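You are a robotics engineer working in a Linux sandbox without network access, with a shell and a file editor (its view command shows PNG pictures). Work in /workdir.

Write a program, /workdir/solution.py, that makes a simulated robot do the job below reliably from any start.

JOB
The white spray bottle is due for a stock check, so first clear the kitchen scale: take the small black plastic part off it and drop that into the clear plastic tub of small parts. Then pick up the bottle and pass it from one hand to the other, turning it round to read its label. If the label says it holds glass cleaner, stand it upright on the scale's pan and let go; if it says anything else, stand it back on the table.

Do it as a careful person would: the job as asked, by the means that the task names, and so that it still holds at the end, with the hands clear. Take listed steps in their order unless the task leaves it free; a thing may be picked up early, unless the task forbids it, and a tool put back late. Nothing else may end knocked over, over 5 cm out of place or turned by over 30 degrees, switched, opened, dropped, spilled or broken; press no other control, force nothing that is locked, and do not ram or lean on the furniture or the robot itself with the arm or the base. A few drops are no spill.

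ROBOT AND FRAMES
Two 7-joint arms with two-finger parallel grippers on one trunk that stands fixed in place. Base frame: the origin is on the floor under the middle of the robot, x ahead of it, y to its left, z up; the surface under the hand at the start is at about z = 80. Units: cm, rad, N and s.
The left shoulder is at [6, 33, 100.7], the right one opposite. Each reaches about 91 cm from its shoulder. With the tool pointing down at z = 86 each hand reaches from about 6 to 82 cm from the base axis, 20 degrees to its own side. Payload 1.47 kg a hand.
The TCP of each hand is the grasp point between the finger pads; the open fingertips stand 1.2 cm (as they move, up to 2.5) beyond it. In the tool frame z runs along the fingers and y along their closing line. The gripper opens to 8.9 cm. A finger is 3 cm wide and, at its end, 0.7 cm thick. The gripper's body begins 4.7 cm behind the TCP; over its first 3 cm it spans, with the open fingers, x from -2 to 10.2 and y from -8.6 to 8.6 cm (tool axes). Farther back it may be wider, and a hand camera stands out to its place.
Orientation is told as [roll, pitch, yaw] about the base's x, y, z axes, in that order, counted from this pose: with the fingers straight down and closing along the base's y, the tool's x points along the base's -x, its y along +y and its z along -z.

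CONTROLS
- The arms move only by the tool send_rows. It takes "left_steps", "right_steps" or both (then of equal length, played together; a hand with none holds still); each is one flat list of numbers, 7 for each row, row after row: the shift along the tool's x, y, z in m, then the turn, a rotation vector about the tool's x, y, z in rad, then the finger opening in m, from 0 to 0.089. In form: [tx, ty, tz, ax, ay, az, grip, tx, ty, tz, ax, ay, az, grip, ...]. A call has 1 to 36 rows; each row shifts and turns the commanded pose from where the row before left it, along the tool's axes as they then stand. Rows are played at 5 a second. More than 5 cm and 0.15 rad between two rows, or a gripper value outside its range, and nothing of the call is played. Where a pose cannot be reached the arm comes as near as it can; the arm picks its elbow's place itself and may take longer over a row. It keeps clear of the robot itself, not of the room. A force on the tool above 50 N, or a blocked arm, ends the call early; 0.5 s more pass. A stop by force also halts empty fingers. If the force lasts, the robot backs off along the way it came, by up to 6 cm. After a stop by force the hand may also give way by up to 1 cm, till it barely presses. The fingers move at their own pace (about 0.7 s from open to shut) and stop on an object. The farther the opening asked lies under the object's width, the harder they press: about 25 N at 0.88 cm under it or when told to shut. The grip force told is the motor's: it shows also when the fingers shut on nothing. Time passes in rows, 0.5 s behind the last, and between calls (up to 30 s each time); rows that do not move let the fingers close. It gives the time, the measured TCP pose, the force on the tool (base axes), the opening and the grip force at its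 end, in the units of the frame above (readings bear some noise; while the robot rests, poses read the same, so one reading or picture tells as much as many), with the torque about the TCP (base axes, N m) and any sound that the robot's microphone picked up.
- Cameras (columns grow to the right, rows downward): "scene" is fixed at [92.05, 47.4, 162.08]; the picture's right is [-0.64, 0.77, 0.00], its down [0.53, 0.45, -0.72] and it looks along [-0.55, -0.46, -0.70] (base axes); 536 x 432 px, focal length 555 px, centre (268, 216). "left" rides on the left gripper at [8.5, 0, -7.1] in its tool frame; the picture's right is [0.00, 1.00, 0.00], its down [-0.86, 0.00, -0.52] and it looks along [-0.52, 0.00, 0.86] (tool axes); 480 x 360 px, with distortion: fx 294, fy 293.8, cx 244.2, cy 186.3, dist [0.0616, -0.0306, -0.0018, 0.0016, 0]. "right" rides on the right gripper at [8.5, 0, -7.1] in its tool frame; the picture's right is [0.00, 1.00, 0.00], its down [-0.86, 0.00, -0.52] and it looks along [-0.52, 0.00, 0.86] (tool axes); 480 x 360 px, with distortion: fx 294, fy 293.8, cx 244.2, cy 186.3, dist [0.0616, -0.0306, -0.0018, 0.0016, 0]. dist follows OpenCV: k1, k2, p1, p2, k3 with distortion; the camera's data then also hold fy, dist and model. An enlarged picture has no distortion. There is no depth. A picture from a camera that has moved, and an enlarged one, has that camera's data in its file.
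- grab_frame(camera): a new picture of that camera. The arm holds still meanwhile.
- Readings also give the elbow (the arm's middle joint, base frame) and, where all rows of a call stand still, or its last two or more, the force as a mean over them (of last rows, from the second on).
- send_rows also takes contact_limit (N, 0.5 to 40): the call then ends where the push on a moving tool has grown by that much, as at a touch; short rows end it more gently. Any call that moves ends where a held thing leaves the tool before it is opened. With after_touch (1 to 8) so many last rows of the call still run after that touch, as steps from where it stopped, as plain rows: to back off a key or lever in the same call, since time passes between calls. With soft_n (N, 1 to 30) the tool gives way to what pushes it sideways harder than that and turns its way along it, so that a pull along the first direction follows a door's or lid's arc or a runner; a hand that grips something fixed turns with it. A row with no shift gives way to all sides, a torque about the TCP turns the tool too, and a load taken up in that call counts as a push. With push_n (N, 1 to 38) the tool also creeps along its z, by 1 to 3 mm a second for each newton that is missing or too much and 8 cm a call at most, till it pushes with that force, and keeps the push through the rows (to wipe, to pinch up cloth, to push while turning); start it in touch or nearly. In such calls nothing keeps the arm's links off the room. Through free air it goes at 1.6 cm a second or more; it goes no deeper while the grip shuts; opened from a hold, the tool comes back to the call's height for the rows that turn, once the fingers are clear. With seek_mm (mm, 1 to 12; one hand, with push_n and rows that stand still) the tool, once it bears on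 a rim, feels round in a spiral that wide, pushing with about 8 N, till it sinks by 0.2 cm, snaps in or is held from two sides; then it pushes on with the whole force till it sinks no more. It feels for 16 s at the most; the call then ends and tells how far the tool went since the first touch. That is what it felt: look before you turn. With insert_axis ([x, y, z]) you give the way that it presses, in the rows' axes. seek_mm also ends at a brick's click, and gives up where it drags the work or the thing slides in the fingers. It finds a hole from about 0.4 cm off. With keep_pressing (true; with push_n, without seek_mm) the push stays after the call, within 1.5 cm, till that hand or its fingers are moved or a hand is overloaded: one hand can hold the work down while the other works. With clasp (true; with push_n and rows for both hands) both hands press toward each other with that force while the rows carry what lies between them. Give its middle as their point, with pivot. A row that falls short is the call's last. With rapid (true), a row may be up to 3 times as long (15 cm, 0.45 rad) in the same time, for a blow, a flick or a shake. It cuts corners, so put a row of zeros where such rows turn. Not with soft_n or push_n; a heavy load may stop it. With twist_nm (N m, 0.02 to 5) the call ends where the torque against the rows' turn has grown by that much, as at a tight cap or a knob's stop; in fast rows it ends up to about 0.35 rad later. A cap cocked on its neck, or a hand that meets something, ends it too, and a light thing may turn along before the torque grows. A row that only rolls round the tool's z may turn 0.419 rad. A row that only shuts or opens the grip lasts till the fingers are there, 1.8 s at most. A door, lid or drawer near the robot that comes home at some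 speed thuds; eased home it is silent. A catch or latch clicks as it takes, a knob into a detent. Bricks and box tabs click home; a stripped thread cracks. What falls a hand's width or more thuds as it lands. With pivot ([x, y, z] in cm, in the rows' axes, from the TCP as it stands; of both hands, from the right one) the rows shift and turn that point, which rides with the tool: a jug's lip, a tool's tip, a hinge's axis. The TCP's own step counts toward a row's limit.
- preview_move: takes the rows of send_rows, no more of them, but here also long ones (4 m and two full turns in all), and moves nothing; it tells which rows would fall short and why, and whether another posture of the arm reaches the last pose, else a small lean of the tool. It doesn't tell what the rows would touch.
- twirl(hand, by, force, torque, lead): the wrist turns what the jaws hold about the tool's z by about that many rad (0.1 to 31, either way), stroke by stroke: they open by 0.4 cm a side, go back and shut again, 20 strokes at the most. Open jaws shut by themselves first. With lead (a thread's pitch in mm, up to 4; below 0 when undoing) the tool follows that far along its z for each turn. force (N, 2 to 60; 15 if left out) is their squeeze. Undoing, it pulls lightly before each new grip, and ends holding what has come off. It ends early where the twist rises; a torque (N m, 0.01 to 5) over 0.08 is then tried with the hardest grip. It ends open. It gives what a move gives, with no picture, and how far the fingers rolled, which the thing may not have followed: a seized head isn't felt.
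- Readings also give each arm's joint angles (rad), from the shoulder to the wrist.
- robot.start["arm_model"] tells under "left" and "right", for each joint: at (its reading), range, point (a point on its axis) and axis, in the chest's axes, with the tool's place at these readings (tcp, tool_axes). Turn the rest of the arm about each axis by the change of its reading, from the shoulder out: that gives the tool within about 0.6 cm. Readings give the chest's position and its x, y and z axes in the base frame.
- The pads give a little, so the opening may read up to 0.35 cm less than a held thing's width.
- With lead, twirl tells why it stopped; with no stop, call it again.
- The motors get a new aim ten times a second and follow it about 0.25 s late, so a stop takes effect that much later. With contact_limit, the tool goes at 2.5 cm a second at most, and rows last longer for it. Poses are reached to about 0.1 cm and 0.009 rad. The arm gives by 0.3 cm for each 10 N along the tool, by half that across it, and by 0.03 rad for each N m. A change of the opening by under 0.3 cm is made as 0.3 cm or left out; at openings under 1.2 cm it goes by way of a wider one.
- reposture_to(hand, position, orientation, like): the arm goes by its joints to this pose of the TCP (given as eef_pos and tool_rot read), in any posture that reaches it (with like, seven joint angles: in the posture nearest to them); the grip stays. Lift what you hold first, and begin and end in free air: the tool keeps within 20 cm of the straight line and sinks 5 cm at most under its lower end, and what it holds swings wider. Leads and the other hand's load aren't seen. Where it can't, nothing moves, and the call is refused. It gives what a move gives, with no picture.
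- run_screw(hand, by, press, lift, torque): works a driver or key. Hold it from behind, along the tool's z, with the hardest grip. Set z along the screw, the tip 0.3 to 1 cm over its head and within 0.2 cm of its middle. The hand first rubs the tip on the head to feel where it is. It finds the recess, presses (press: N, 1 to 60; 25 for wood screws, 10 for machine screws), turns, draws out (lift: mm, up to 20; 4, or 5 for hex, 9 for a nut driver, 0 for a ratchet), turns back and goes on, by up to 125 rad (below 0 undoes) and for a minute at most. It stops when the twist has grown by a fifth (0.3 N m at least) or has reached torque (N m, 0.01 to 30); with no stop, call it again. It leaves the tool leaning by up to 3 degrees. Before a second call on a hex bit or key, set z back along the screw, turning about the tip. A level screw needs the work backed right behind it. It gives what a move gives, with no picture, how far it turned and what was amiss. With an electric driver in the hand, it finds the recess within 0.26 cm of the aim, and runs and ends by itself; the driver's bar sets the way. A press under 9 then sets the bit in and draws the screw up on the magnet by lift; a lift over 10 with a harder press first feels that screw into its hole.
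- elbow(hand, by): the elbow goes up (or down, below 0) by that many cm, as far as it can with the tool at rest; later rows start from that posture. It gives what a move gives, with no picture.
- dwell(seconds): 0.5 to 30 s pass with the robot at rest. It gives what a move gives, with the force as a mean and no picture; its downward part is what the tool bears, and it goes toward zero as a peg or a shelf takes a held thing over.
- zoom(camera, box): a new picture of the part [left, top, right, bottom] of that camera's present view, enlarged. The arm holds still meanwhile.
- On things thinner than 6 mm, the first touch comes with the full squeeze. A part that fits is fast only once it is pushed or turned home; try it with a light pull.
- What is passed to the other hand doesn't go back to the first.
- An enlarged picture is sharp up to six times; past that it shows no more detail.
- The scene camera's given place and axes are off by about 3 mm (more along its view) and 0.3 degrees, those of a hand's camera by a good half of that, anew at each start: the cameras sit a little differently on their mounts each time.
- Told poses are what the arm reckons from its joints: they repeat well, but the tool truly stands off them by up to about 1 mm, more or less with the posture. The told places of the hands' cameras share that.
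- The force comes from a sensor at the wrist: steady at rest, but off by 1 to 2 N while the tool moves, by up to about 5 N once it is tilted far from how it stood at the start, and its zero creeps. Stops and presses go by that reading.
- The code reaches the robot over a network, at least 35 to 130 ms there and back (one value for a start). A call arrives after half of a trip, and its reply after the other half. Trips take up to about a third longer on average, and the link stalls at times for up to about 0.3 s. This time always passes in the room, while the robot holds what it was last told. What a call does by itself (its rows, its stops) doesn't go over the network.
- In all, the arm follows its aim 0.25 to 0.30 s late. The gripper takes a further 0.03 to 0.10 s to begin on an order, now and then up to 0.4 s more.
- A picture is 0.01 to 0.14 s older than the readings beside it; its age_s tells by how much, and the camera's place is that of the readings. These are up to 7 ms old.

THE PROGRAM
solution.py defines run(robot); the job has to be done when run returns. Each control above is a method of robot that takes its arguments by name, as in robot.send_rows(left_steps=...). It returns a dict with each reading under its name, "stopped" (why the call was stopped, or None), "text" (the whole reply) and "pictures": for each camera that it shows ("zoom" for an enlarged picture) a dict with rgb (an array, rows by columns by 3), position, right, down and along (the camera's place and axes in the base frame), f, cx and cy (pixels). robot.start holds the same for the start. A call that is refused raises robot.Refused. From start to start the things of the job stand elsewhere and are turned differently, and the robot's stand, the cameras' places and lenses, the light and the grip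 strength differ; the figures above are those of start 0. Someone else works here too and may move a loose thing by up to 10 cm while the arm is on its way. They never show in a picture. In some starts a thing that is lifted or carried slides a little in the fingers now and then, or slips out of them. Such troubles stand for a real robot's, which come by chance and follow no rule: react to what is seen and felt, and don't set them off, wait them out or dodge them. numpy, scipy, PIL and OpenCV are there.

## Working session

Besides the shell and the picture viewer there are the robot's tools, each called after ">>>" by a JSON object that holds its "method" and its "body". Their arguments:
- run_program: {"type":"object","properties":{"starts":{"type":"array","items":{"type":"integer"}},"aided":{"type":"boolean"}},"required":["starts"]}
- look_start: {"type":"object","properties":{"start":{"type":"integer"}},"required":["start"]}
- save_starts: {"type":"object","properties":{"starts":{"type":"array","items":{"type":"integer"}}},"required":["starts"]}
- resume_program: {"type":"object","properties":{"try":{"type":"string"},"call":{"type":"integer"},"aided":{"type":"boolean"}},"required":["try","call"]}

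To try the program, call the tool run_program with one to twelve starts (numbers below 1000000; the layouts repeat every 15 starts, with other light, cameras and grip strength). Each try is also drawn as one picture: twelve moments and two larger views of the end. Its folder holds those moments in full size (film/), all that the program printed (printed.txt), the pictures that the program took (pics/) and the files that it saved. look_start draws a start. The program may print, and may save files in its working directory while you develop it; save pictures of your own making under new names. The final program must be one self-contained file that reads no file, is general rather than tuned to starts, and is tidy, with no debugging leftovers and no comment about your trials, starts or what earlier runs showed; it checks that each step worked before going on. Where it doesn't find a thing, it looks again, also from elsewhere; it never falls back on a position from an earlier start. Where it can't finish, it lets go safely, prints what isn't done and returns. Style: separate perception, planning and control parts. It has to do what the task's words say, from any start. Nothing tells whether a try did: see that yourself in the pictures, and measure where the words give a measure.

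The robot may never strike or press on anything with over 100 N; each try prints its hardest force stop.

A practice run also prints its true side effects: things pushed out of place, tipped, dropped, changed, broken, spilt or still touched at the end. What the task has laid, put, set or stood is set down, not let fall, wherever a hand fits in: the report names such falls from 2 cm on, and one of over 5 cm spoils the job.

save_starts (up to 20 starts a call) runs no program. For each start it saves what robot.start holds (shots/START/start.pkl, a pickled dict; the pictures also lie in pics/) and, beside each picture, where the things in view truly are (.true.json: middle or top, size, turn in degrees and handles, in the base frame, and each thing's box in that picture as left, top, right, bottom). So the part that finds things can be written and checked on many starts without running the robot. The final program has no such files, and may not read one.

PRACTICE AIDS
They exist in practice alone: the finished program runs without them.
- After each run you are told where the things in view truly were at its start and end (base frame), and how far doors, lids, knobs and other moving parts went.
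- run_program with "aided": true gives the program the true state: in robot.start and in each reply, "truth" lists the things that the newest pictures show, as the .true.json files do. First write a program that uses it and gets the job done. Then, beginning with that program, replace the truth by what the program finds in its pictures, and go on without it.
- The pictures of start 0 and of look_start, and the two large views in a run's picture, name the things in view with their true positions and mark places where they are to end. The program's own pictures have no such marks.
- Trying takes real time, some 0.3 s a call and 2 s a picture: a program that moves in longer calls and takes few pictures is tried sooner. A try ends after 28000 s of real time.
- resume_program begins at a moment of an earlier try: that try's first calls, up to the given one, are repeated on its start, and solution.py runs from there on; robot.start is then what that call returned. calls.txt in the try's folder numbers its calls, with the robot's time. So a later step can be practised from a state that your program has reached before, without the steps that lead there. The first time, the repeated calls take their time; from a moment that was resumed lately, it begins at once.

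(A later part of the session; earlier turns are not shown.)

>>> {"method": "run_program", "body": {"starts": [17,11], "aided": true}}

```text
start 17: the program ran to its end; ended at 188 s after 95 calls; force stops 0; side effects: none; picture: runs/016_start17/film.png
truly, at the start (base frame, cm): swivel housing middle [49.0, -20.9, 82.9], turned -60.0 degrees; plastic tub middle [74.2, 2.3, 82.4], turned -137.0 degrees; spray bottle middle [37.8, 7.9, 93.5], turned -22.0 degrees; kitchen scale pan top [49.8, -15.0, 81.8], turned -90.0 degrees; spray bottle trigger middle [34.4, 9.2, 102.5], turned to -0.0 degrees (shut 0.0, open 20.0); kitchen scale tare button middle [39.4, -20.5, 81.9], slid to -0.0 (shut 0.0, open 0.2); kitchen scale middle [48.0, -15.0, 80.9], turned -90.0 degrees; rechargeable battery middle [60.8, 22.6, 82.8], turned -15.0 degrees; repair form pad middle [62.9, 12.6, 80.3], turned -97.0 degrees; rechargeable battery middle [61.0, 24.8, 82.8], turned -38.0 degrees; rechargeable battery middle [61.1, 26.9, 82.8], turned -61.0 degrees; rechargeable battery middle [61.3, 29.1, 82.8], turned -84.0 degrees; battery rack middle [61.2, 28.0, 80.8], turned -94.0 degrees; lamp driver board middle [62.5, -11.0, 80.9], turned -71.0 degrees; rechargeable battery middle [61.4, 31.2, 82.8], turned -107.0 degrees; rechargeable battery middle [61.6, 33.3, 82.8], turned -130.0 degrees
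truly, at the end (base frame, cm): swivel housing middle [48.9, -21.5, 82.9], turned -59.0 degrees; plastic tub middle [74.2, 2.3, 82.4], turned -137.0 degrees; spray bottle middle [50.1, -14.6, 95.3], turned -92.0 degrees; kitchen scale pan top [49.8, -15.0, 81.8], turned -90.0 degrees; terminal block middle [62.5, -34.0, 81.3], turned -97.0 degrees; kitchen scale tare button middle [39.4, -20.5, 81.9], slid to -0.0 (shut 0.0, open 0.2); kitchen scale middle [48.0, -15.0, 80.9], turned -90.0 degrees; radio board middle [63.5, -21.5, 80.9], turned -114.0 degrees; cleaning brush middle [61.5, -48.0, 81.7], turned -78.0 degrees; spray bottle trigger middle [50.2, -10.9, 104.3], turned to -0.0 degrees (shut 0.0, open 20.0); lid middle [71.0, -45.0, 84.7], turned -120.0 degrees; stripped cable end middle [73.1, -30.7, 82.0], turned -70.0 degrees; flux jar middle [71.0, -45.0, 82.5], turned -120.0 degrees; cable lug block middle [74.0, -33.0, 81.2], turned -70.0 degrees; lamp driver board middle [62.5, -11.0, 80.9], turned -71.0 degrees; sooted glass fuse middle [69.6, -15.8, 80.3], turned -55.0 degrees
truly, parts that move: spray bottle trigger turns from 0 (shut) to 20 (open) degrees: -0 at the start, -0 to -0 on the way, -0 at the end; kitchen scale tare button slides from 0 (shut) to 2 (open) mm: -0 at the start, -0 to -0 on the way, -0 at the end; slotted terminal screw turns from 0 (shut) to 340 (open) degrees: 0 at the start, 0 to 0 on the way, 0 at the end; cross-head terminal screw turns from 0 (shut) to 340 (open) degrees: 0 at the start, 0 to 0 on the way, 0 at the end; tool drawer slides from 0 (shut) to 300 (open) mm: 0 at the start, 0 to 0 on the way, 0 at the end
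The bottle has fallen over; standing it up.
Trying again: it slipped out of the left hand.
The bottle has fallen over; standing it up.

start 11: the program ran to its end; ended at 94 s after 45 calls; force stops 0; side effects: none; picture: runs/016_start11/film.png
truly, at the start (base frame, cm): swivel housing middle [51.7, -25.2, 82.9], turned -56.0 degrees; plastic tub middle [74.2, -2.7, 82.4], turned -137.0 degrees; spray bottle middle [50.4, 8.6, 93.5], turned -28.0 degrees; kitchen scale pan top [49.8, -20.0, 81.8], turned -90.0 degrees; spray bottle trigger middle [47.1, 10.3, 102.5], turned to -0.0 degrees (shut 0.0, open 20.0); kitchen scale tare button middle [39.4, -25.5, 81.9], slid to -0.0 (shut 0.0, open 0.2); rechargeable battery middle [60.8, 17.6, 82.8], turned -15.0 degrees; rechargeable battery middle [61.0, 19.8, 82.8], turned -38.0 degrees; rechargeable battery middle [61.1, 21.9, 82.8], turned -61.0 degrees; rechargeable battery middle [61.3, 24.1, 82.8], turned -84.0 degrees; kitchen scale middle [48.0, -20.0, 80.9], turned -90.0 degrees; rechargeable battery middle [61.4, 26.2, 82.8], turned -107.0 degrees; repair form pad middle [62.9, 7.6, 80.3], turned -97.0 degrees; battery rack middle [61.2, 23.0, 80.8], turned -94.0 degrees; rechargeable battery middle [61.6, 28.4, 82.8], turned -130.0 degrees
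truly, at the end (base frame, cm): swivel housing middle [52.2, -24.9, 82.9], turned -60.0 degrees; plastic tub middle [74.2, -2.7, 82.4], turned -137.0 degrees; spray bottle middle [45.7, 4.7, 93.5], turned -31.0 degrees; kitchen scale pan top [49.9, -19.9, 81.8], turned -89.0 degrees; kitchen scale tare button middle [39.5, -25.5, 81.9], slid to -0.0 (shut 0.0, open 0.2); spray bottle trigger middle [42.6, 6.6, 102.5], turned to -0.0 degrees (shut 0.0, open 20.0); kitchen scale middle [48.1, -19.9, 80.9], turned -89.0 degrees; terminal block middle [62.5, -39.0, 81.3], turned -97.0 degrees; radio board middle [63.5, -26.5, 80.9], turned -114.0 degrees; lamp driver board middle [62.5, -16.0, 80.9], turned -71.0 degrees; cleaning brush middle [61.5, -53.0, 81.7], turned -78.0 degrees; stripped cable end middle [73.1, -35.7, 82.0], turned -70.0 degrees; sooted glass fuse middle [69.6, -20.8, 80.3], turned -55.0 degrees; rechargeable battery middle [60.8, 17.6, 82.8], turned -15.0 degrees; rechargeable battery middle [61.0, 19.8, 82.8], turned -38.0 degrees; rechargeable battery middle [61.1, 21.9, 82.8], turned -61.0 degrees
truly, parts that move: spray bottle trigger turns from 0 (shut) to 20 (open) degrees: -0 at the start, -0 to -0 on the way, -0 at the end; kitchen scale tare button slides from 0 (shut) to 2 (open) mm: -0 at the start, -0 to -0 on the way, -0 at the end; slotted terminal screw turns from 0 (shut) to 340 (open) degrees: 0 at the start, 0 to 0 on the way, 0 at the end; cross-head terminal screw turns from 0 (shut) to 340 (open) degrees: 0 at the start, 0 to 0 on the way, 0 at the end; tool drawer slides from 0 (shut) to 300 (open) mm: 0 at the start, 0 to 0 on the way, 0 at the end
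The bottle has fallen over; standing it up.
Trying again: the left hand did not get through: it fell short.
Stopping: the left hand did not get through: it fell short. Not done: pass the bottle over and read its label; stand the bottle down.
```

```bash
cd /workdir && ls && wc -l src/* && cat build.sh && cat dev/lg.sh && dev/lg.sh 016_start11 'fell short' 14 8
```

```text
__pycache__
build.sh
dev
mont.py
pics
runs
shots
solution.py
src
start0
view
  154 src/a_head.py
  387 src/b_percep.py
  216 src/c_bottle.py
  176 src/d_label.py
  276 src/e_plan.py
  201 src/f_ctrl.py
  494 src/g_job.py
 1904 total
#!/bin/bash
cd /workdir; cat src/[a-g]_*.py > solution.py
if [ "$1" = harness ]; then cat dev/harness.py >> solution.py; if [ -n "$2" ]; then cat dev/$2.py >> solution.py; fi; fi
python -m py_compile solution.py && wc -l solution.py
#!/bin/bash
# lg.sh run pattern before after [b|p]
if [ "$5" = p ]; then f='s/spray.*//'; else f='s/swivel.*spray/spray/'; fi
grep -B$3 -A$4 -E "$2" /workdir/runs/$1/log.txt | sed "$f"'; s/q \[[^]]*\]//; s/stopped in //; s/ (.*hand): the force on the tool changed.*/ LIMIT/; s/grab_frame/grab/; s/ ([0-9.]*s)//' | cut -c1-140 | grep -v 'find_scale None'
29 send l t 61.2 [47.01, 6.29, 104.19]  F [-0.5, 1.2, -7.1] w 3.2 
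30 send l t 66.1 [47.01, 6.29, 99.95]  F [-1.1, 0.7, -7.0] w 3.2 row 21 LIMIT
31 send l t 67.2 [47.01, 6.25, 99.94]  F [-0.9, 0.7, -7.0] w 3.2 row 3 LIMIT
32 send l t 68.4 [47.0, 6.24, 99.95]  F [-0.7, 0.8, 1.0] w 4.95 
33 send l t 71.3 [50.22, 11.33, 99.93]  F [-0.5, 0.8, 0.8] w 4.95 
34 send l t 73.3 [56.13, 20.57, 105.01]  F [-1.0, 0.7, 1.1] w 4.95 
35 grab scene view 9 spray  [45.7, 4.7, 93.5] -31.0 0
36 grab left view 10 spray  [45.7, 4.7, 93.5] -31.0 0
   find_bottle [45.86  4.39 80.  ] yaw 148.5 tilt 0.0
37 send r t 84.1 [45.19, -22.61, 98.48]  F [-0.8, 0.2, -1.2] w 8.88 
38 send r t 85.0 [45.16, -22.59, 98.5]  F [-0.8, 0.0, -1.2] w 8.88 
39 send l t 86.4 [56.13, 20.59, 105.01]  F [-0.5, 0.6, 1.0] w 8.84 
40 send l t 87.8 [56.13, 20.49, 114.96]  F [-0.8, 1.0, 0.9] w 8.84 
41 send l t 89.1 [54.21, 17.67, 114.83]  F [0.2, 0.7, 0.4] w 8.84 
PRINT Trying again: the left hand did not get through: it fell short.
42 send r t 90.1 [45.16, -22.6, 98.5]  F [-0.7, 0.2, -1.1] w 8.88 
43 send r t 91.8 [45.1, -32.61, 98.46]  F [-0.8, 0.1, -1.1] w 8.88 
44 send l t 92.8 [54.21, 17.65, 114.85]  F [0.1, 0.7, 0.7] w 8.84 
45 send l t 93.5 [54.15, 17.73, 114.95]  F [0.1, 1.0, 0.5] w 8.84 
PRINT Stopping: the left hand did not get through: it fell short. Not done: pass the bottle over and read its label; stand the bottle down.
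```

```bash
cd /workdir && cat src/g_job.py
```

```text
# ======================================================================
# The job
# ======================================================================

TRIES = 5

SURVEY_POSES = [    # of the left and of the right hand
    (Pose(np.array([32.0, 24.0, 124.0]), np.pi, 0.0), Pose(np.array([48.0, -22.0, 118.0]), 0.4, 0.5)),
    (Pose(np.array([42.0, 34.0, 124.0]), np.pi, -0.2), Pose(np.array([62.0, -10.0, 118.0]), 0.5, 0.7)),
    (Pose(np.array([30.0, 12.0, 128.0]), np.pi, 0.2), Pose(np.array([46.0, -32.0, 118.0]), 1.0, 0.9))]
PARKING_POSES = {"left": Pose(np.array([30.0, 48.0, 122.0]), np.pi, 0.0),
                 "right": Pose(np.array([42.0, -38.0, 118.0]), 0.8, 0.6)}


class StockCheck:
    def __init__(self, robot):
        self.link = Link(robot)
        self.left, self.right = Hand(self.link, "left"), Hand(self.link, "right")
        self.scene = self.link.view(robot.start["pictures"]["scene"], "scene")
        self.scale = self.tub = self.bottle = None
        self.first_views = []       # the table before anything was done on it
        self.lost_at = None         # where the part was last known, if not on the scale
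        self.bottle_home = None
        self.holder = None          # the hand that has the bottle, and the bottle in its frame
        self.in_hand = self.as_gripped = None
        self.passed = False
        self.faces_read = []        # the lines of print on each
        self.still_to_do = ["put the black part into the tub", "pass the bottle over and read its label",
                            "stand the bottle down"]

    def run(self):
        self.survey()
        self.persist(self.clear_scale, self.free_right_hand)
        self.report("The black part is in the tub.")
        self.persist(self.inspect_and_pass_bottle, self.free_hands)
        self.report(f"The bottle is passed over. {self.label_verdict()}")
        self.persist(self.stand_bottle, self.free_hands)
        self.report(f"The bottle stands on the {'scale' if self.is_wanted_product() else 'table'}.")

    def report(self, message):
        self.still_to_do.pop(0)
        print(message)

    def persist(self, step, recover):
        for _ in range(TRIES):
            try:
                return step()
            except Setback as setback:
                print(f"Trying again: {setback}.")
                recover()
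        raise Failure(f"it went wrong {TRIES} times")

    # ---- Looking round

    def look_round(self):
        """Pictures of all three cameras, from one set of viewpoints after another."""
        for left_pose, right_pose in SURVEY_POSES:
            for hand in (self.left, self.right):
                hand.rise()
            self.left.move(left_pose)
            self.right.move(right_pose)
            self.scene = self.link.look("scene")
            yield [self.scene, self.left.look(), self.right.look()]

    def survey(self):
        for views in self.look_round():
            self.first_views += views
            self.scale = self.scale or find_scale(views)
            self.bottle = self.bottle or find_standing_bottle(views)
            if self.tub is None:
                self.tub = find_tub(views)
            if self.scale and self.bottle and self.tub is not None:
                return
        things = (("scale", self.scale), ("bottle", self.bottle), ("tub", self.tub))
        raise Failure("could not find the " + " and the ".join(n for n, found in things if found is None))

    def scene_close_up(self, bottle):
        margin = np.array(list(itertools.product((-4.0, 4.0), repeat=3)))
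        return self.link.look_closer("scene", self.scene, bottle.place(PIECE_CORNERS[::4])[:, None] + margin)

    def update_standing_bottle(self):
        """Check with the fixed camera and the idle hand's that the bottle stands where it did."""
        views = [self.link.look("scene"), self.left.look()]
        self.bottle = find_standing_bottle(views, area_round(self.bottle.origin, 14.0)) or self.bottle

    # ---- The black part

    def clear_scale(self):
        part = self.locate_part()
        if part is not None:
            self.pick_part(part)
            self.drop_part_in_tub()

    def locate_part(self):
        """Where the part lies; None if it has fallen into the tub."""
        if self.lost_at is not None:
            part = self.look_for_fallen_part()
            if part is not None:
                return None if flat_distance(part, self.tub) < TUB_RADIUS else part
        else:
            part = find_part_on_scale(self.first_views[-3:], self.scale)
            if part is not None:
                return part
        for views in self.look_round():
            self.scale = find_scale(views, self.scale) or self.scale
            part = find_part_on_scale(views, self.scale)
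            if part is None:
                part = find_fallen_part(views[-1], self.first_views, self.scale.origin, 35.0)
            if part is not None:
                return part
        raise Failure("could not find the black part")

    def look_for_fallen_part(self):
        over = at_height(self.lost_at, TABLE_Z + 27.0)
        outward = bearing(over - self.right.model.shoulder)
        ways = ([camera_pose(over - heading(outward) * short, outward + swing, lean)]
                for short in (0.0, 6.0, 12.0) for lean in (0.55, 0.8) for swing in (0.0, 0.5))
        self.right.move(*self.right.choose(ways, self.bottle, "where the part fell"))
        return self.part_in(self.right.look(), self.lost_at, 20.0)

    def part_in(self, view, near, reach):
        """The part in one picture, be it on the scale or beside it."""
        if on_scale(self.scale, near, margin=reach):
            self.scale = find_scale([view], self.scale) or self.scale
            part = find_part_on_scale([view], self.scale)
            if part is not None:
                return part
        return find_fallen_part(view, self.first_views, near, reach)

    def pick_part(self, part):
        hand = self.right
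        hand.open(PART_OPENING)
        for _ in range(TRIES):
            outward = bearing(part - hand.model.shoulder)
            above, grip = hand.choose(part_approaches(part, self.scale, outward), self.bottle, "the black part")
            hand.move(above)
            self.lost_at = part
            part = self.part_in(hand.look(), part, 13.0)
            if part is None:
                raise Setback("the black part is not where it was")
            if flat_distance(part, self.lost_at) > 2.0:
                continue
            grip = part_grip(part, grip.azimuth)
            hand.move(grip.shifted(UP * 3.0), pace=STEADY)
            touched = hand.feel_toward(grip)
            if not touched and part_is_at(hand.look(), part):
                break
            print("The black part is not between the fingers; looking again.")
            hand.move(hand.pose.at_height(above.place[2]), pace=STEADY)
        else:
            raise Setback("the black part keeps moving")
        hand.grip(0.8, 3.3)
        hand.move(hand.pose.at_height(CARRY_Z), pace=STEADY)

    def drop_part_in_tub(self):
        hand = self.right
        self.update_standing_bottle()
        for attempt in range(TRIES):
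            look = hand.choose(tub_approaches(self.tub, hand.model.shoulder), self.bottle, "the tub")[0]
            hand.move(look, pace=STEADY)
            before, expected = hand.look(), self.tub
            self.tub = self.locate_tub(before)
            if flat_distance(self.tub, expected) > 2.0:
                continue
            opening = max(hand.read("grip_width"), 2 * PART_RADIUS) + 0.7
            contents = find_tub_contents(before, self.tub)
            ways = release_ways(self.tub, contents, held_part_offset(before), opening, look)
            over, release = hand.choose(ways, self.bottle, "the tub's floor")
            hand.move(over, pace=STEADY)
            hand.feel_toward(release, force=2.5)
            low_enough = hand.pose.place[2] < release.place[2] + 1.0 + attempt
            if low_enough and tub_is_at(hand.look(), self.tub):
                break
            print("The fingers are not well in the tub; looking again.")
            hand.move(over, pace=STEADY)
        else:
            raise Failure("the fingers do not get into the tub")
        self.lost_at = self.tub
        hand.open(opening)
        hand.move(over, look, pace=STEADY)
        after, was = hand.look(), self.tub
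        self.tub = self.locate_tub(after)
        if not tub_has_gained_part(before, was, after, self.tub):
            raise Setback("the black part does not show in the tub")

    def locate_tub(self, view):
        tub = find_tub([view], self.tub)
        if tub is None:
            tub = find_tub([view, self.link.look("scene"), self.left.look()])
        if tub is None:
            raise Failure("could not find the tub again")
        return tub

    def free_right_hand(self):
        """After a setback with the part: note where it was lost, and get clear with open fingers."""
        hand = self.right
        if hand.held_width is not None:
            return
        if hand.opening == 0.0:
            self.lost_at = hand.pose.place
        hand.rise(CARRY_Z + 2.0)
        hand.open(PART_OPENING)

    # ---- Taking up the bottle

    def locate_bottle(self, hand):
        """Find the bottle with this hand's camera and the fixed one, else by further looks."""
        self.scene = self.link.look("scene")
        bottle = find_bottle([self.scene, hand.look()], area_round(self.bottle.origin, 20.0), self.scale)
        if bottle is None:
            found = (find_bottle(views, WORK_AREA, self.scale) for views in self.look_round())
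            bottle = next(filter(None, found), None)
            self.make_room_for(hand)
        if bottle is None:
            raise Failure("could not find the bottle")
        self.bottle = bottle

    def locate_upright_bottle(self, hand):
        self.locate_bottle(hand)
        if is_lying(self.bottle):
            self.stand_fallen_bottle_up(hand)
            self.locate_bottle(hand)
        if is_lying(self.bottle):
            raise Setback("the bottle does not stay upright")

    def make_room_for(self, hand):
        other = self.left if hand is self.right else self.right
        other.rise()
        other.move(PARKING_POSES[other.side])

    def bottle_stays(self, hand, tolerance):
        """Measure the resting bottle anew; gives whether it is where it was."""
        was, view = self.bottle, hand.look()
        fit = fit_lying_bottle([view], was) if is_lying(was) else fit_standing_bottle([view], was)
        now = fit.frame if fit.trusted else find_bottle(
            [view, self.link.look("scene")], area_round(was.origin, 16.0), self.scale)
        if now is None or is_lying(now) != is_lying(was):
            raise Setback("the bottle is not where it was")
        self.bottle = now
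        change = was.relative(now)
        return np.linalg.norm(change.place(COLLAR) - COLLAR) < tolerance and \
            np.linalg.norm(turn_vector(change.axes)) < 0.2 * tolerance

    def lift_bottle(self, hand):
        """Take the standing bottle by its head from above and lift it off."""
        for _ in range(TRIES):
            grips = (head_grip(self.bottle, azimuth)
                     for azimuth in turns_near(self.bottle.yaw, np.pi, hand.pose.azimuth))
            above, grip = hand.choose((approaching([grip], 10.0) for grip in grips), what="the bottle's head")
            hand.rise(above.place[2])
            hand.move(above)
            if self.bottle_stays(hand, 1.5):
                grip = head_grip(self.bottle, turns_near(self.bottle.yaw, np.pi, grip.azimuth)[0])
                hand.move(grip.drawn_back(5.0), pace=STEADY)
                touched = hand.feel_toward(grip)
                if self.bottle_stays(hand, 0.9) and not touched:
                    break
                print("The bottle's head is not between the fingers; looking again.")
                hand.move(hand.pose.at_height(above.place[2]), pace=STEADY)
        else:
            raise Setback("the bottle keeps moving")
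        hand.grip(HEAD_WIDTH - 0.6, HEAD_WIDTH + 1.1)
        self.note_grip(hand, self.bottle)
        hand.move(hand.pose.shifted(UP * LIFT), pace=SLOW)
        hand.weigh_load()

    def stand_fallen_bottle_up(self, hand):
        """Tip the lying bottle up by its neck, and stand it on the bare table."""
        print("The bottle has fallen over; standing it up.")
        self.make_room_for(hand)
        hand.rise(TABLE_Z + 22.0)
        hand.open(NECK_OPENING)
        for _ in range(TRIES):
            choices = raising_choices(self.bottle, hand.pose.azimuth)
            above, grip, *_, upright = hand.choose(
                (approaching(raising_way(self.bottle, *choice), 12.0) for choice in choices),
                what="the bottle's neck")
            hand.move(above)
            if self.bottle_stays(hand, 0.8):
                break
        azimuth = turns_near(bearing(self.bottle.axes[:, 2]), np.pi, grip.azimuth)[0]
        grip, *arc = raising_way(self.bottle, azimuth, grip.lean, upright.azimuth - azimuth)
        hand.move(grip.drawn_back(6.0), pace=STEADY)
        if hand.feel_toward(grip) and pose_error(hand.frame, grip) > 1.2:
            raise Setback("the fingers do not get round the bottle's neck")
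        hand.grip(2.2, 4.2)
        self.note_grip(hand, self.bottle)
        hand.move(*arc, arc[-1].shifted(UP * 2.0), pace=SLOW)
        hand.weigh_load()
        self.measure_held_bottle([hand.look(), self.scene_close_up(self.held_bottle())])
        self.carry_bottle(at_height(handover_spot(self.scale), TABLE_Z))
        self.set_bottle_down()

    # ---- The bottle in the hand

    def note_grip(self, hand, bottle):
        self.holder = hand
        self.in_hand = self.as_gripped = hand.frame.relative(bottle)

    def held_bottle(self):
        return self.holder.frame.carry(self.in_hand)

    def measure_held_bottle(self, views):
        """Find how far the bottle has slid and swung between the pads."""
        tool = self.holder.frame
        fit = fit_bottle(views, self.held_bottle(), tool.axes[:, ::2].T, tool.axes[:, 1],
                         pivot=self.in_hand.local(np.zeros(3)), reaches=(2.4, 1.2, 0.4))
        if fit.trusted:
            self.in_hand = tool.relative(fit.frame)

    def renew_worn_grip(self):
        """Put the bottle down if it has slid too far in the fingers, so that it is taken anew."""
        slide = np.linalg.norm(self.in_hand.inverse().origin - self.as_gripped.inverse().origin)
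        if slide > (1.8 if self.holder.held_width < BODY_WIDTH - 1.5 else 4.0):
            self.set_bottle_down_nearby()
            raise Setback("the bottle slid too far in the fingers")

    def turn_bottle(self, spot, yaw, period):
        """Bring the held bottle upright over the spot, its nozzle at this yaw or a period from it."""
        hand = self.holder
        azimuth = hand.pose.azimuth + wrap(yaw - self.held_bottle().yaw)
        ways = ([carrying_pose(self.in_hand, spot, a)] for a in turns_near(azimuth, period, hand.pose.azimuth))
        hand.carry(*hand.choose(ways, what="turn the bottle"))

    def carry_bottle(self, goal):
        """Lift the held bottle to feel its weight, and bring it upright to a little above the goal."""
        hand, foot = self.holder, self.held_bottle().origin
        height = SCALE_Z + 1.5
        raised = carrying_pose(self.in_hand, at_height(foot, max(height, foot[2] + 0.7)), hand.pose.azimuth)
        ways = ([raised, carrying_pose(self.in_hand, at_height(goal, height), raised.azimuth + swing)]
                for swing in (0.0, -0.3, 0.3, -0.6, 0.6, -1.2, 1.2))
        raised, there = hand.choose(ways, what="the bottle's place")
        hand.move(raised, pace=SLOW)
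        hand.weigh_load()
        hand.carry(there)

    def set_bottle_down(self):
        """Lower the bottle until the surface bears it, let go, and draw the hand away."""
        hand = self.holder
        hand.lower_load(self.held_bottle().origin[2] - TABLE_Z + 1.5)
        self.bottle = self.held_bottle()
        hand.open(FULL_OPENING if hand.held_width > BODY_WIDTH - 1.5 else NECK_OPENING)
        self.holder = None
        clear = hand.pose.withdrawn(6.0)
        if hand.feel_toward(clear, force=3.0):
            hand.move(clear, pace=CREEPING)
        hand.move(clear.withdrawn(11.0).shifted(UP * 5.0), pace=STEADY)

    def set_bottle_down_nearby(self):
        """Set the bottle down where it is, unless that is on the scale's edge."""
        foot = self.held_bottle().origin
        if on_scale(self.scale, foot, margin=6.0):
            self.carry_bottle(at_height(handover_spot(self.scale), TABLE_Z))
        self.set_bottle_down()

    # ---- Reading the label and passing the bottle over

    def inspect_and_pass_bottle(self):
        if self.passed:
            return
        spot = handover_spot(self.scale)
        if self.holder is None:
            self.locate_upright_bottle(self.left)
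            self.bottle_home = self.bottle_home or self.bottle
            self.ready_right_hand(spot)
            self.left.open()
            self.lift_bottle(self.left)
        self.turn_and_read(spot)
        self.pass_bottle(spot)

    def ready_right_hand(self, spot):
        hand = self.right
        readies = [reading_pose(spot, distance) for distance in (34.0, 42.0)]
        ways = [[ready] for ready in readies if hand.pose.lean > 1.2]
        ways += [[Pose(ready.place + UP * rise, 0.8, 0.6), ready] for ready in readies for rise in (0, 8, 16)]
        hand.move(*hand.choose(ways, self.bottle, "its place for the handover"))
        hand.open()

    def turn_and_read(self, spot):
        """Show both faces of the bottle to the right hand's camera, till it is clear what the label says."""
        for distance in (26.0, 23.0, 29.0):
            if self.is_wanted_product() or any(map(names_other_product, self.faces_read)):
                return
            self.turn_bottle(spot, APPROACH + np.pi / 2, np.pi)
            self.right.move(reading_pose(spot, distance))
            self.read_face(self.right)
            self.turn_bottle(spot, self.held_bottle().yaw + np.pi, 2 * np.pi)
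            self.read_face(self.right)

    def read_face(self, reader):
        view = reader.look()
        self.measure_held_bottle([view])
        bottle = self.held_bottle()
        close_up = self.link.look_closer(reader.side, view, label_surface(bottle, view.camera.origin))
        self.faces_read.append(read_label(close_up, bottle))
        self.renew_worn_grip()

    def is_wanted_product(self):
        return any(map(names_wanted_product, self.faces_read))

    def label_verdict(self):
        if self.is_wanted_product():
            return f"Its label says {WANTED_PRODUCT}."
        longest = max(itertools.chain(*self.faces_read), key=len, default=None)
        return f"Its label does not say {WANTED_PRODUCT}, but {longest}." if longest else "Its label is not legible."

    def pass_bottle(self, spot):
        giver, taker = self.left, self.right
        self.turn_bottle(spot, APPROACH, 2 * np.pi)
        self.measure_held_bottle([taker.look(), giver.look(), self.scene_close_up(self.held_bottle())])
        self.renew_worn_grip()
        grip = body_grip(self.held_bottle(), APPROACH)
        taker.move(grip.drawn_back(12.0), grip.drawn_back(6.0), pace=STEADY)
        if taker.feel_toward(grip, force=3.0) and pose_error(taker.frame, grip) > 1.0:
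            raise Setback("the taking hand met the bottle too early")
        if not giver.bears_load:
            raise Setback("the load has come off the left hand")
        taker.grip(BODY_WIDTH - 0.9, BODY_WIDTH + 0.6)
        self.note_grip(taker, self.held_bottle())
        self.passed = True
        giver.open(6.0)
        giver.move(giver.pose.drawn_back(9.0), pace=STEADY)

    # ---- Standing the bottle down

    def stand_bottle(self):
        hand = self.right
        goal = pan_middle(self.scale) if self.is_wanted_product() else at_height(self.bottle_home.origin, TABLE_Z)
        if self.holder is None:
            self.make_room_for(hand)
            self.locate_upright_bottle(hand)
            if flat_distance(self.bottle.origin, goal) < 2.0:
                return
            hand.open()
            self.lift_bottle(hand)
        elif hand.pose.lean > 1.0:
            self.left.move(watching_pose((goal + self.held_bottle().origin) / 2))
        for attempt in range(TRIES):
            views = [self.left.look(), hand.look(), self.link.look("scene")]
            self.measure_held_bottle(views)
            self.renew_worn_grip()
            if self.is_wanted_product():
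                self.scale = find_scale(views, self.scale) or self.scale
                goal = pan_middle(self.scale)
            bottle = self.held_bottle()
            if attempt > 0 and flat_distance(bottle.origin, goal) < 1.2 and bottle.tilt < 0.05:
                break
            self.carry_bottle(goal)
        self.set_bottle_down()
        self.check_bottle_stands(goal)

    def check_bottle_stands(self, goal):
        views = [self.left.look(), self.right.look(), self.link.look("scene")]
        bottle = find_standing_bottle(views, area_round(goal, 8.0), goal[2])
        if bottle is None or flat_distance(bottle.origin, goal) > 3.0:
            raise Setback("the bottle does not stand where it should")

    # ---- After setbacks

    def free_hands(self):
        """After a setback with the bottle: hands that do not hold it well open and draw away."""
        hand = self.holder
        if hand is not None:
            keeps_body = hand.held_width is not None and hand.read("grip_width") > BODY_WIDTH - 1.5
            if not (keeps_body or hand.held_width is not None and hand.bears_load):
                self.bottle, self.holder = self.held_bottle(), None
            elif abs(self.as_gripped.inverse().origin[2] - NECK_GRIP[2]) < 2.5:
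                self.set_bottle_down_nearby()
        for hand in (self.right, self.left):
            if hand is not self.holder:
                hand.open(max(hand.opening, hand.read("grip_width") + 2.5))
                hand.move(hand.pose.drawn_back(10.0), pace=STEADY)

    def let_go_safely(self):
        """Put down what is held, and get the hands clear."""
        if self.holder is not None:
            self.set_bottle_down_nearby()
        elif self.right.held_width is not None:
            self.right.feel_toward(self.right.pose.at_height(TABLE_Z + 2.0))
            self.right.open(self.right.held_width + 0.8)
            self.right.rise(CARRY_Z + 5.0)


def run(robot):
    job = StockCheck(robot)
    try:
        job.run()
    except (Failure, Setback) as trouble:
        print(f"Stopping: {trouble}. Not done: {'; '.join(job.still_to_do)}.")
        try:
            job.let_go_safely()
        except (Failure, Setback) as more:
            print(f"Could not let go as intended: {more}.")
```

```bash
cd /workdir && cat src/f_ctrl.py
```

```text
# ======================================================================
# Control
# ======================================================================

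class Setback(Exception):
    """A step went otherwise than planned and has to be begun again."""


class Slipped(Setback):
    """What a hand held has left it."""


Pace = namedtuple("Pace", "step turn")      # the most that one row shifts and turns
BRISK, STEADY, SLOW, CREEPING = Pace(4.0, 0.13), Pace(2.2, 0.13), Pace(1.0, 0.08), Pace(0.25, 0.03)
ROWS_PER_CALL = 36
LOAD_CHANGE = 5.0
LEAST_WEIGHT = 2.0
MOST_HALTS = 15


class Link:
    """The robot with its latest readings, and its cameras."""

    def __init__(self, robot):
        self.robot = robot
        self.readings = dict(robot.start)

    def call(self, control, **arguments):
        try:
            reply = getattr(self.robot, control)(**arguments)
        except self.robot.Refused as refusal:
            raise Failure(f"{control} was refused: {refusal}") from refusal
        self.readings.update(reply)
        return reply

    def view(self, picture, camera):
        return View(picture, None if camera == "scene" else self.readings[f"{camera}_grip_width"])

    def look(self, camera):
        return self.view(self.call("grab_frame", camera=camera)["pictures"][camera], camera)

    def look_closer(self, camera, present, points):
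        """An enlarged picture of these points; present is the camera's present view."""
        left, top, right, bottom = box = present.box_round(points)
        if min(right - left, bottom - top) < 12:
            return present
        return self.view(self.call("zoom", camera=camera, box=box)["pictures"]["zoom"], camera)


class Hand:
    """One arm with its gripper."""

    def __init__(self, link, side):
        self.link, self.side = link, side
        self.model = ArmModel(link.robot.start, side)
        self.azimuth = np.pi
        self.opening = FULL_OPENING
        self.held_width = None
        self.empty_force = np.zeros(3)
        self.weight = 0.0

    def read(self, name):
        return self.link.readings[f"{self.side}_{name}"]

    @property
    def frame(self):
        axes = Rotation.from_euler("xyz", self.read("tool_rot")).as_matrix() @ TOOL_DOWN
        return Frame(np.array(self.read("eef_pos"), float), axes)

    @property
    def pose(self):
        return Pose.of(self.frame, self.azimuth)

    def look(self):
        return self.link.look(self.side)

    def choose(self, ways, bottle=None, what="the next pose"):
        way = self.model.choose(np.array(self.read("joint angles")), self.pose, ways, bottle)
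        if way is None:
            raise Failure(f"the {self.side} hand has no clear way to {what}")
        return way

    def send(self, rows, **options):
        """Play rows; gives why they were stopped, or None."""
        steps = [float(value) for row in rows for value in row]
        stopped = self.link.call("send_rows", **{f"{self.side}_steps": steps}, **options)["stopped"]
        if self.held_width is not None and self.read("grip_width") < 0.4 * self.held_width:
            self.held_width = None
            raise Slipped(f"it slipped out of the {self.side} hand")
        return stopped

    def row(self, shift=(0, 0, 0), swing=(0, 0, 0)):
        return [*(np.asarray(shift) / 100), *swing, min(self.opening / 100, 0.089)]

    def travel(self, way, pace, **options):
        """Go through the poses, easing in and out of each; gives why it was stopped, or None."""
        poses, last = [], self.pose
        for goal in way:
            count = int(np.ceil(last.steps_to(goal, *pace)))
            shares = np.cumsum([0.5] + [1.0] * max(count - 1, 0) + [0.5])
            poses += [last.toward(goal, share / shares[-1]) for share in shares]
            last = goal
        frames = [self.frame] + [pose.frame for pose in poses]
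        rows = [self.row(step.origin, turn_vector(step.axes))
                for step in (a.relative(b) for a, b in zip(frames, frames[1:]))]
        for first in range(0, len(rows), ROWS_PER_CALL):
            try:
                stopped = self.send(rows[first:first + ROWS_PER_CALL], **options)
            finally:
                self.follow_azimuth(poses[first:first + ROWS_PER_CALL])
            if stopped:
                return stopped
        return None

    def follow_azimuth(self, poses):
        """Keep count of the wrist's turns, from the planned pose nearest to where the tool got."""
        here = self.frame
        self.azimuth = min(reversed(poses), key=lambda pose: pose_error(here, pose)).azimuth

    def move(self, *way, pace=BRISK):
        """Move through free air, and check that the tool got there."""
        stopped = self.travel(way, pace)
        if not stopped and 0.35 < pose_error(self.frame, way[-1]) < 4.0:
            stopped = self.travel(way[-1:], pace)
        if stopped or pose_error(self.frame, way[-1]) > 1.2:
            raise Setback(f"the {self.side} hand did not get through: {stopped or 'it fell short'}")

    def feel_toward(self, goal, force=4.0):
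        """Move slowly until the goal or a touch; gives whether it touched."""
        return bool(self.travel([goal], SLOW, contact_limit=force))

    def carry(self, *way):
        """Move slowly with a heavy load. The hand halts whenever the force on it changes,
        and goes on only if it still bears the load and has met nothing."""
        for goal in way:
            for _ in range(MOST_HALTS):
                halted = self.travel([goal], SLOW, contact_limit=LOAD_CHANGE)
                if not self.bears_load:
                    raise Setback(f"the load has come off the {self.side} hand")
                if np.linalg.norm(self.added_force[:2]) > LOAD_CHANGE:
                    raise Setback(f"the {self.side} hand's load has met something")
                if not halted:
                    break
            else:
                raise Setback(f"the {self.side} hand's load does not get through")

    def lower_load(self, depth):
        """Lower the load by this much at most, until what is under it bears it or halts it twice."""
        goal = self.pose.shifted(-depth * UP)
        for _ in range(MOST_HALTS):
            height = self.pose.place[2]
            halted = self.bears_load and self.travel([goal], CREEPING, contact_limit=0.6 * self.weight)
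            if not self.bears_load or halted and height - self.pose.place[2] < 0.1:
                return
            if not halted:
                break
        raise Setback(f"the {self.side} hand's load did not touch down")

    def set_fingers(self, opening):
        self.opening = opening
        if self.send([self.row()] * 2):
            self.send([self.row()] * 2)

    def open(self, opening=FULL_OPENING):
        self.held_width = None
        self.set_fingers(min(opening, FULL_OPENING))

    def grip(self, least, most):
        """Shut the fingers, and check that they hold something of this width."""
        self.empty_force = np.array(self.read("force"))
        self.set_fingers(0.0)
        width = self.read("grip_width")
        if not least <= width <= most:
            raise Setback(f"the {self.side} hand shut on {width:.1f} cm, not on what it was to take")
        self.held_width = width

    @property
    def added_force(self):
        """The force that has come onto the hand since it gripped."""
        return np.array(self.read("force")) - self.empty_force

    def weigh_load(self):
        self.weight = -self.added_force[2]
        if self.weight < LEAST_WEIGHT:
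            raise Setback(f"the {self.side} hand bears no load")

    @property
    def bears_load(self):
        return -self.added_force[2] > max(0.65 * self.weight, LEAST_WEIGHT)

    def rise(self, z=SAFE_Z):
        if self.pose.place[2] < z - 0.5:
            self.move(self.pose.at_height(z))


def pose_error(frame, pose):
    """The distance between a frame and a pose, a tenth of a rad counting as 1.5 cm."""
    step = frame.relative(pose.frame)
    return float(np.linalg.norm(step.origin) + 15.0 * np.linalg.norm(turn_vector(step.axes)))
```

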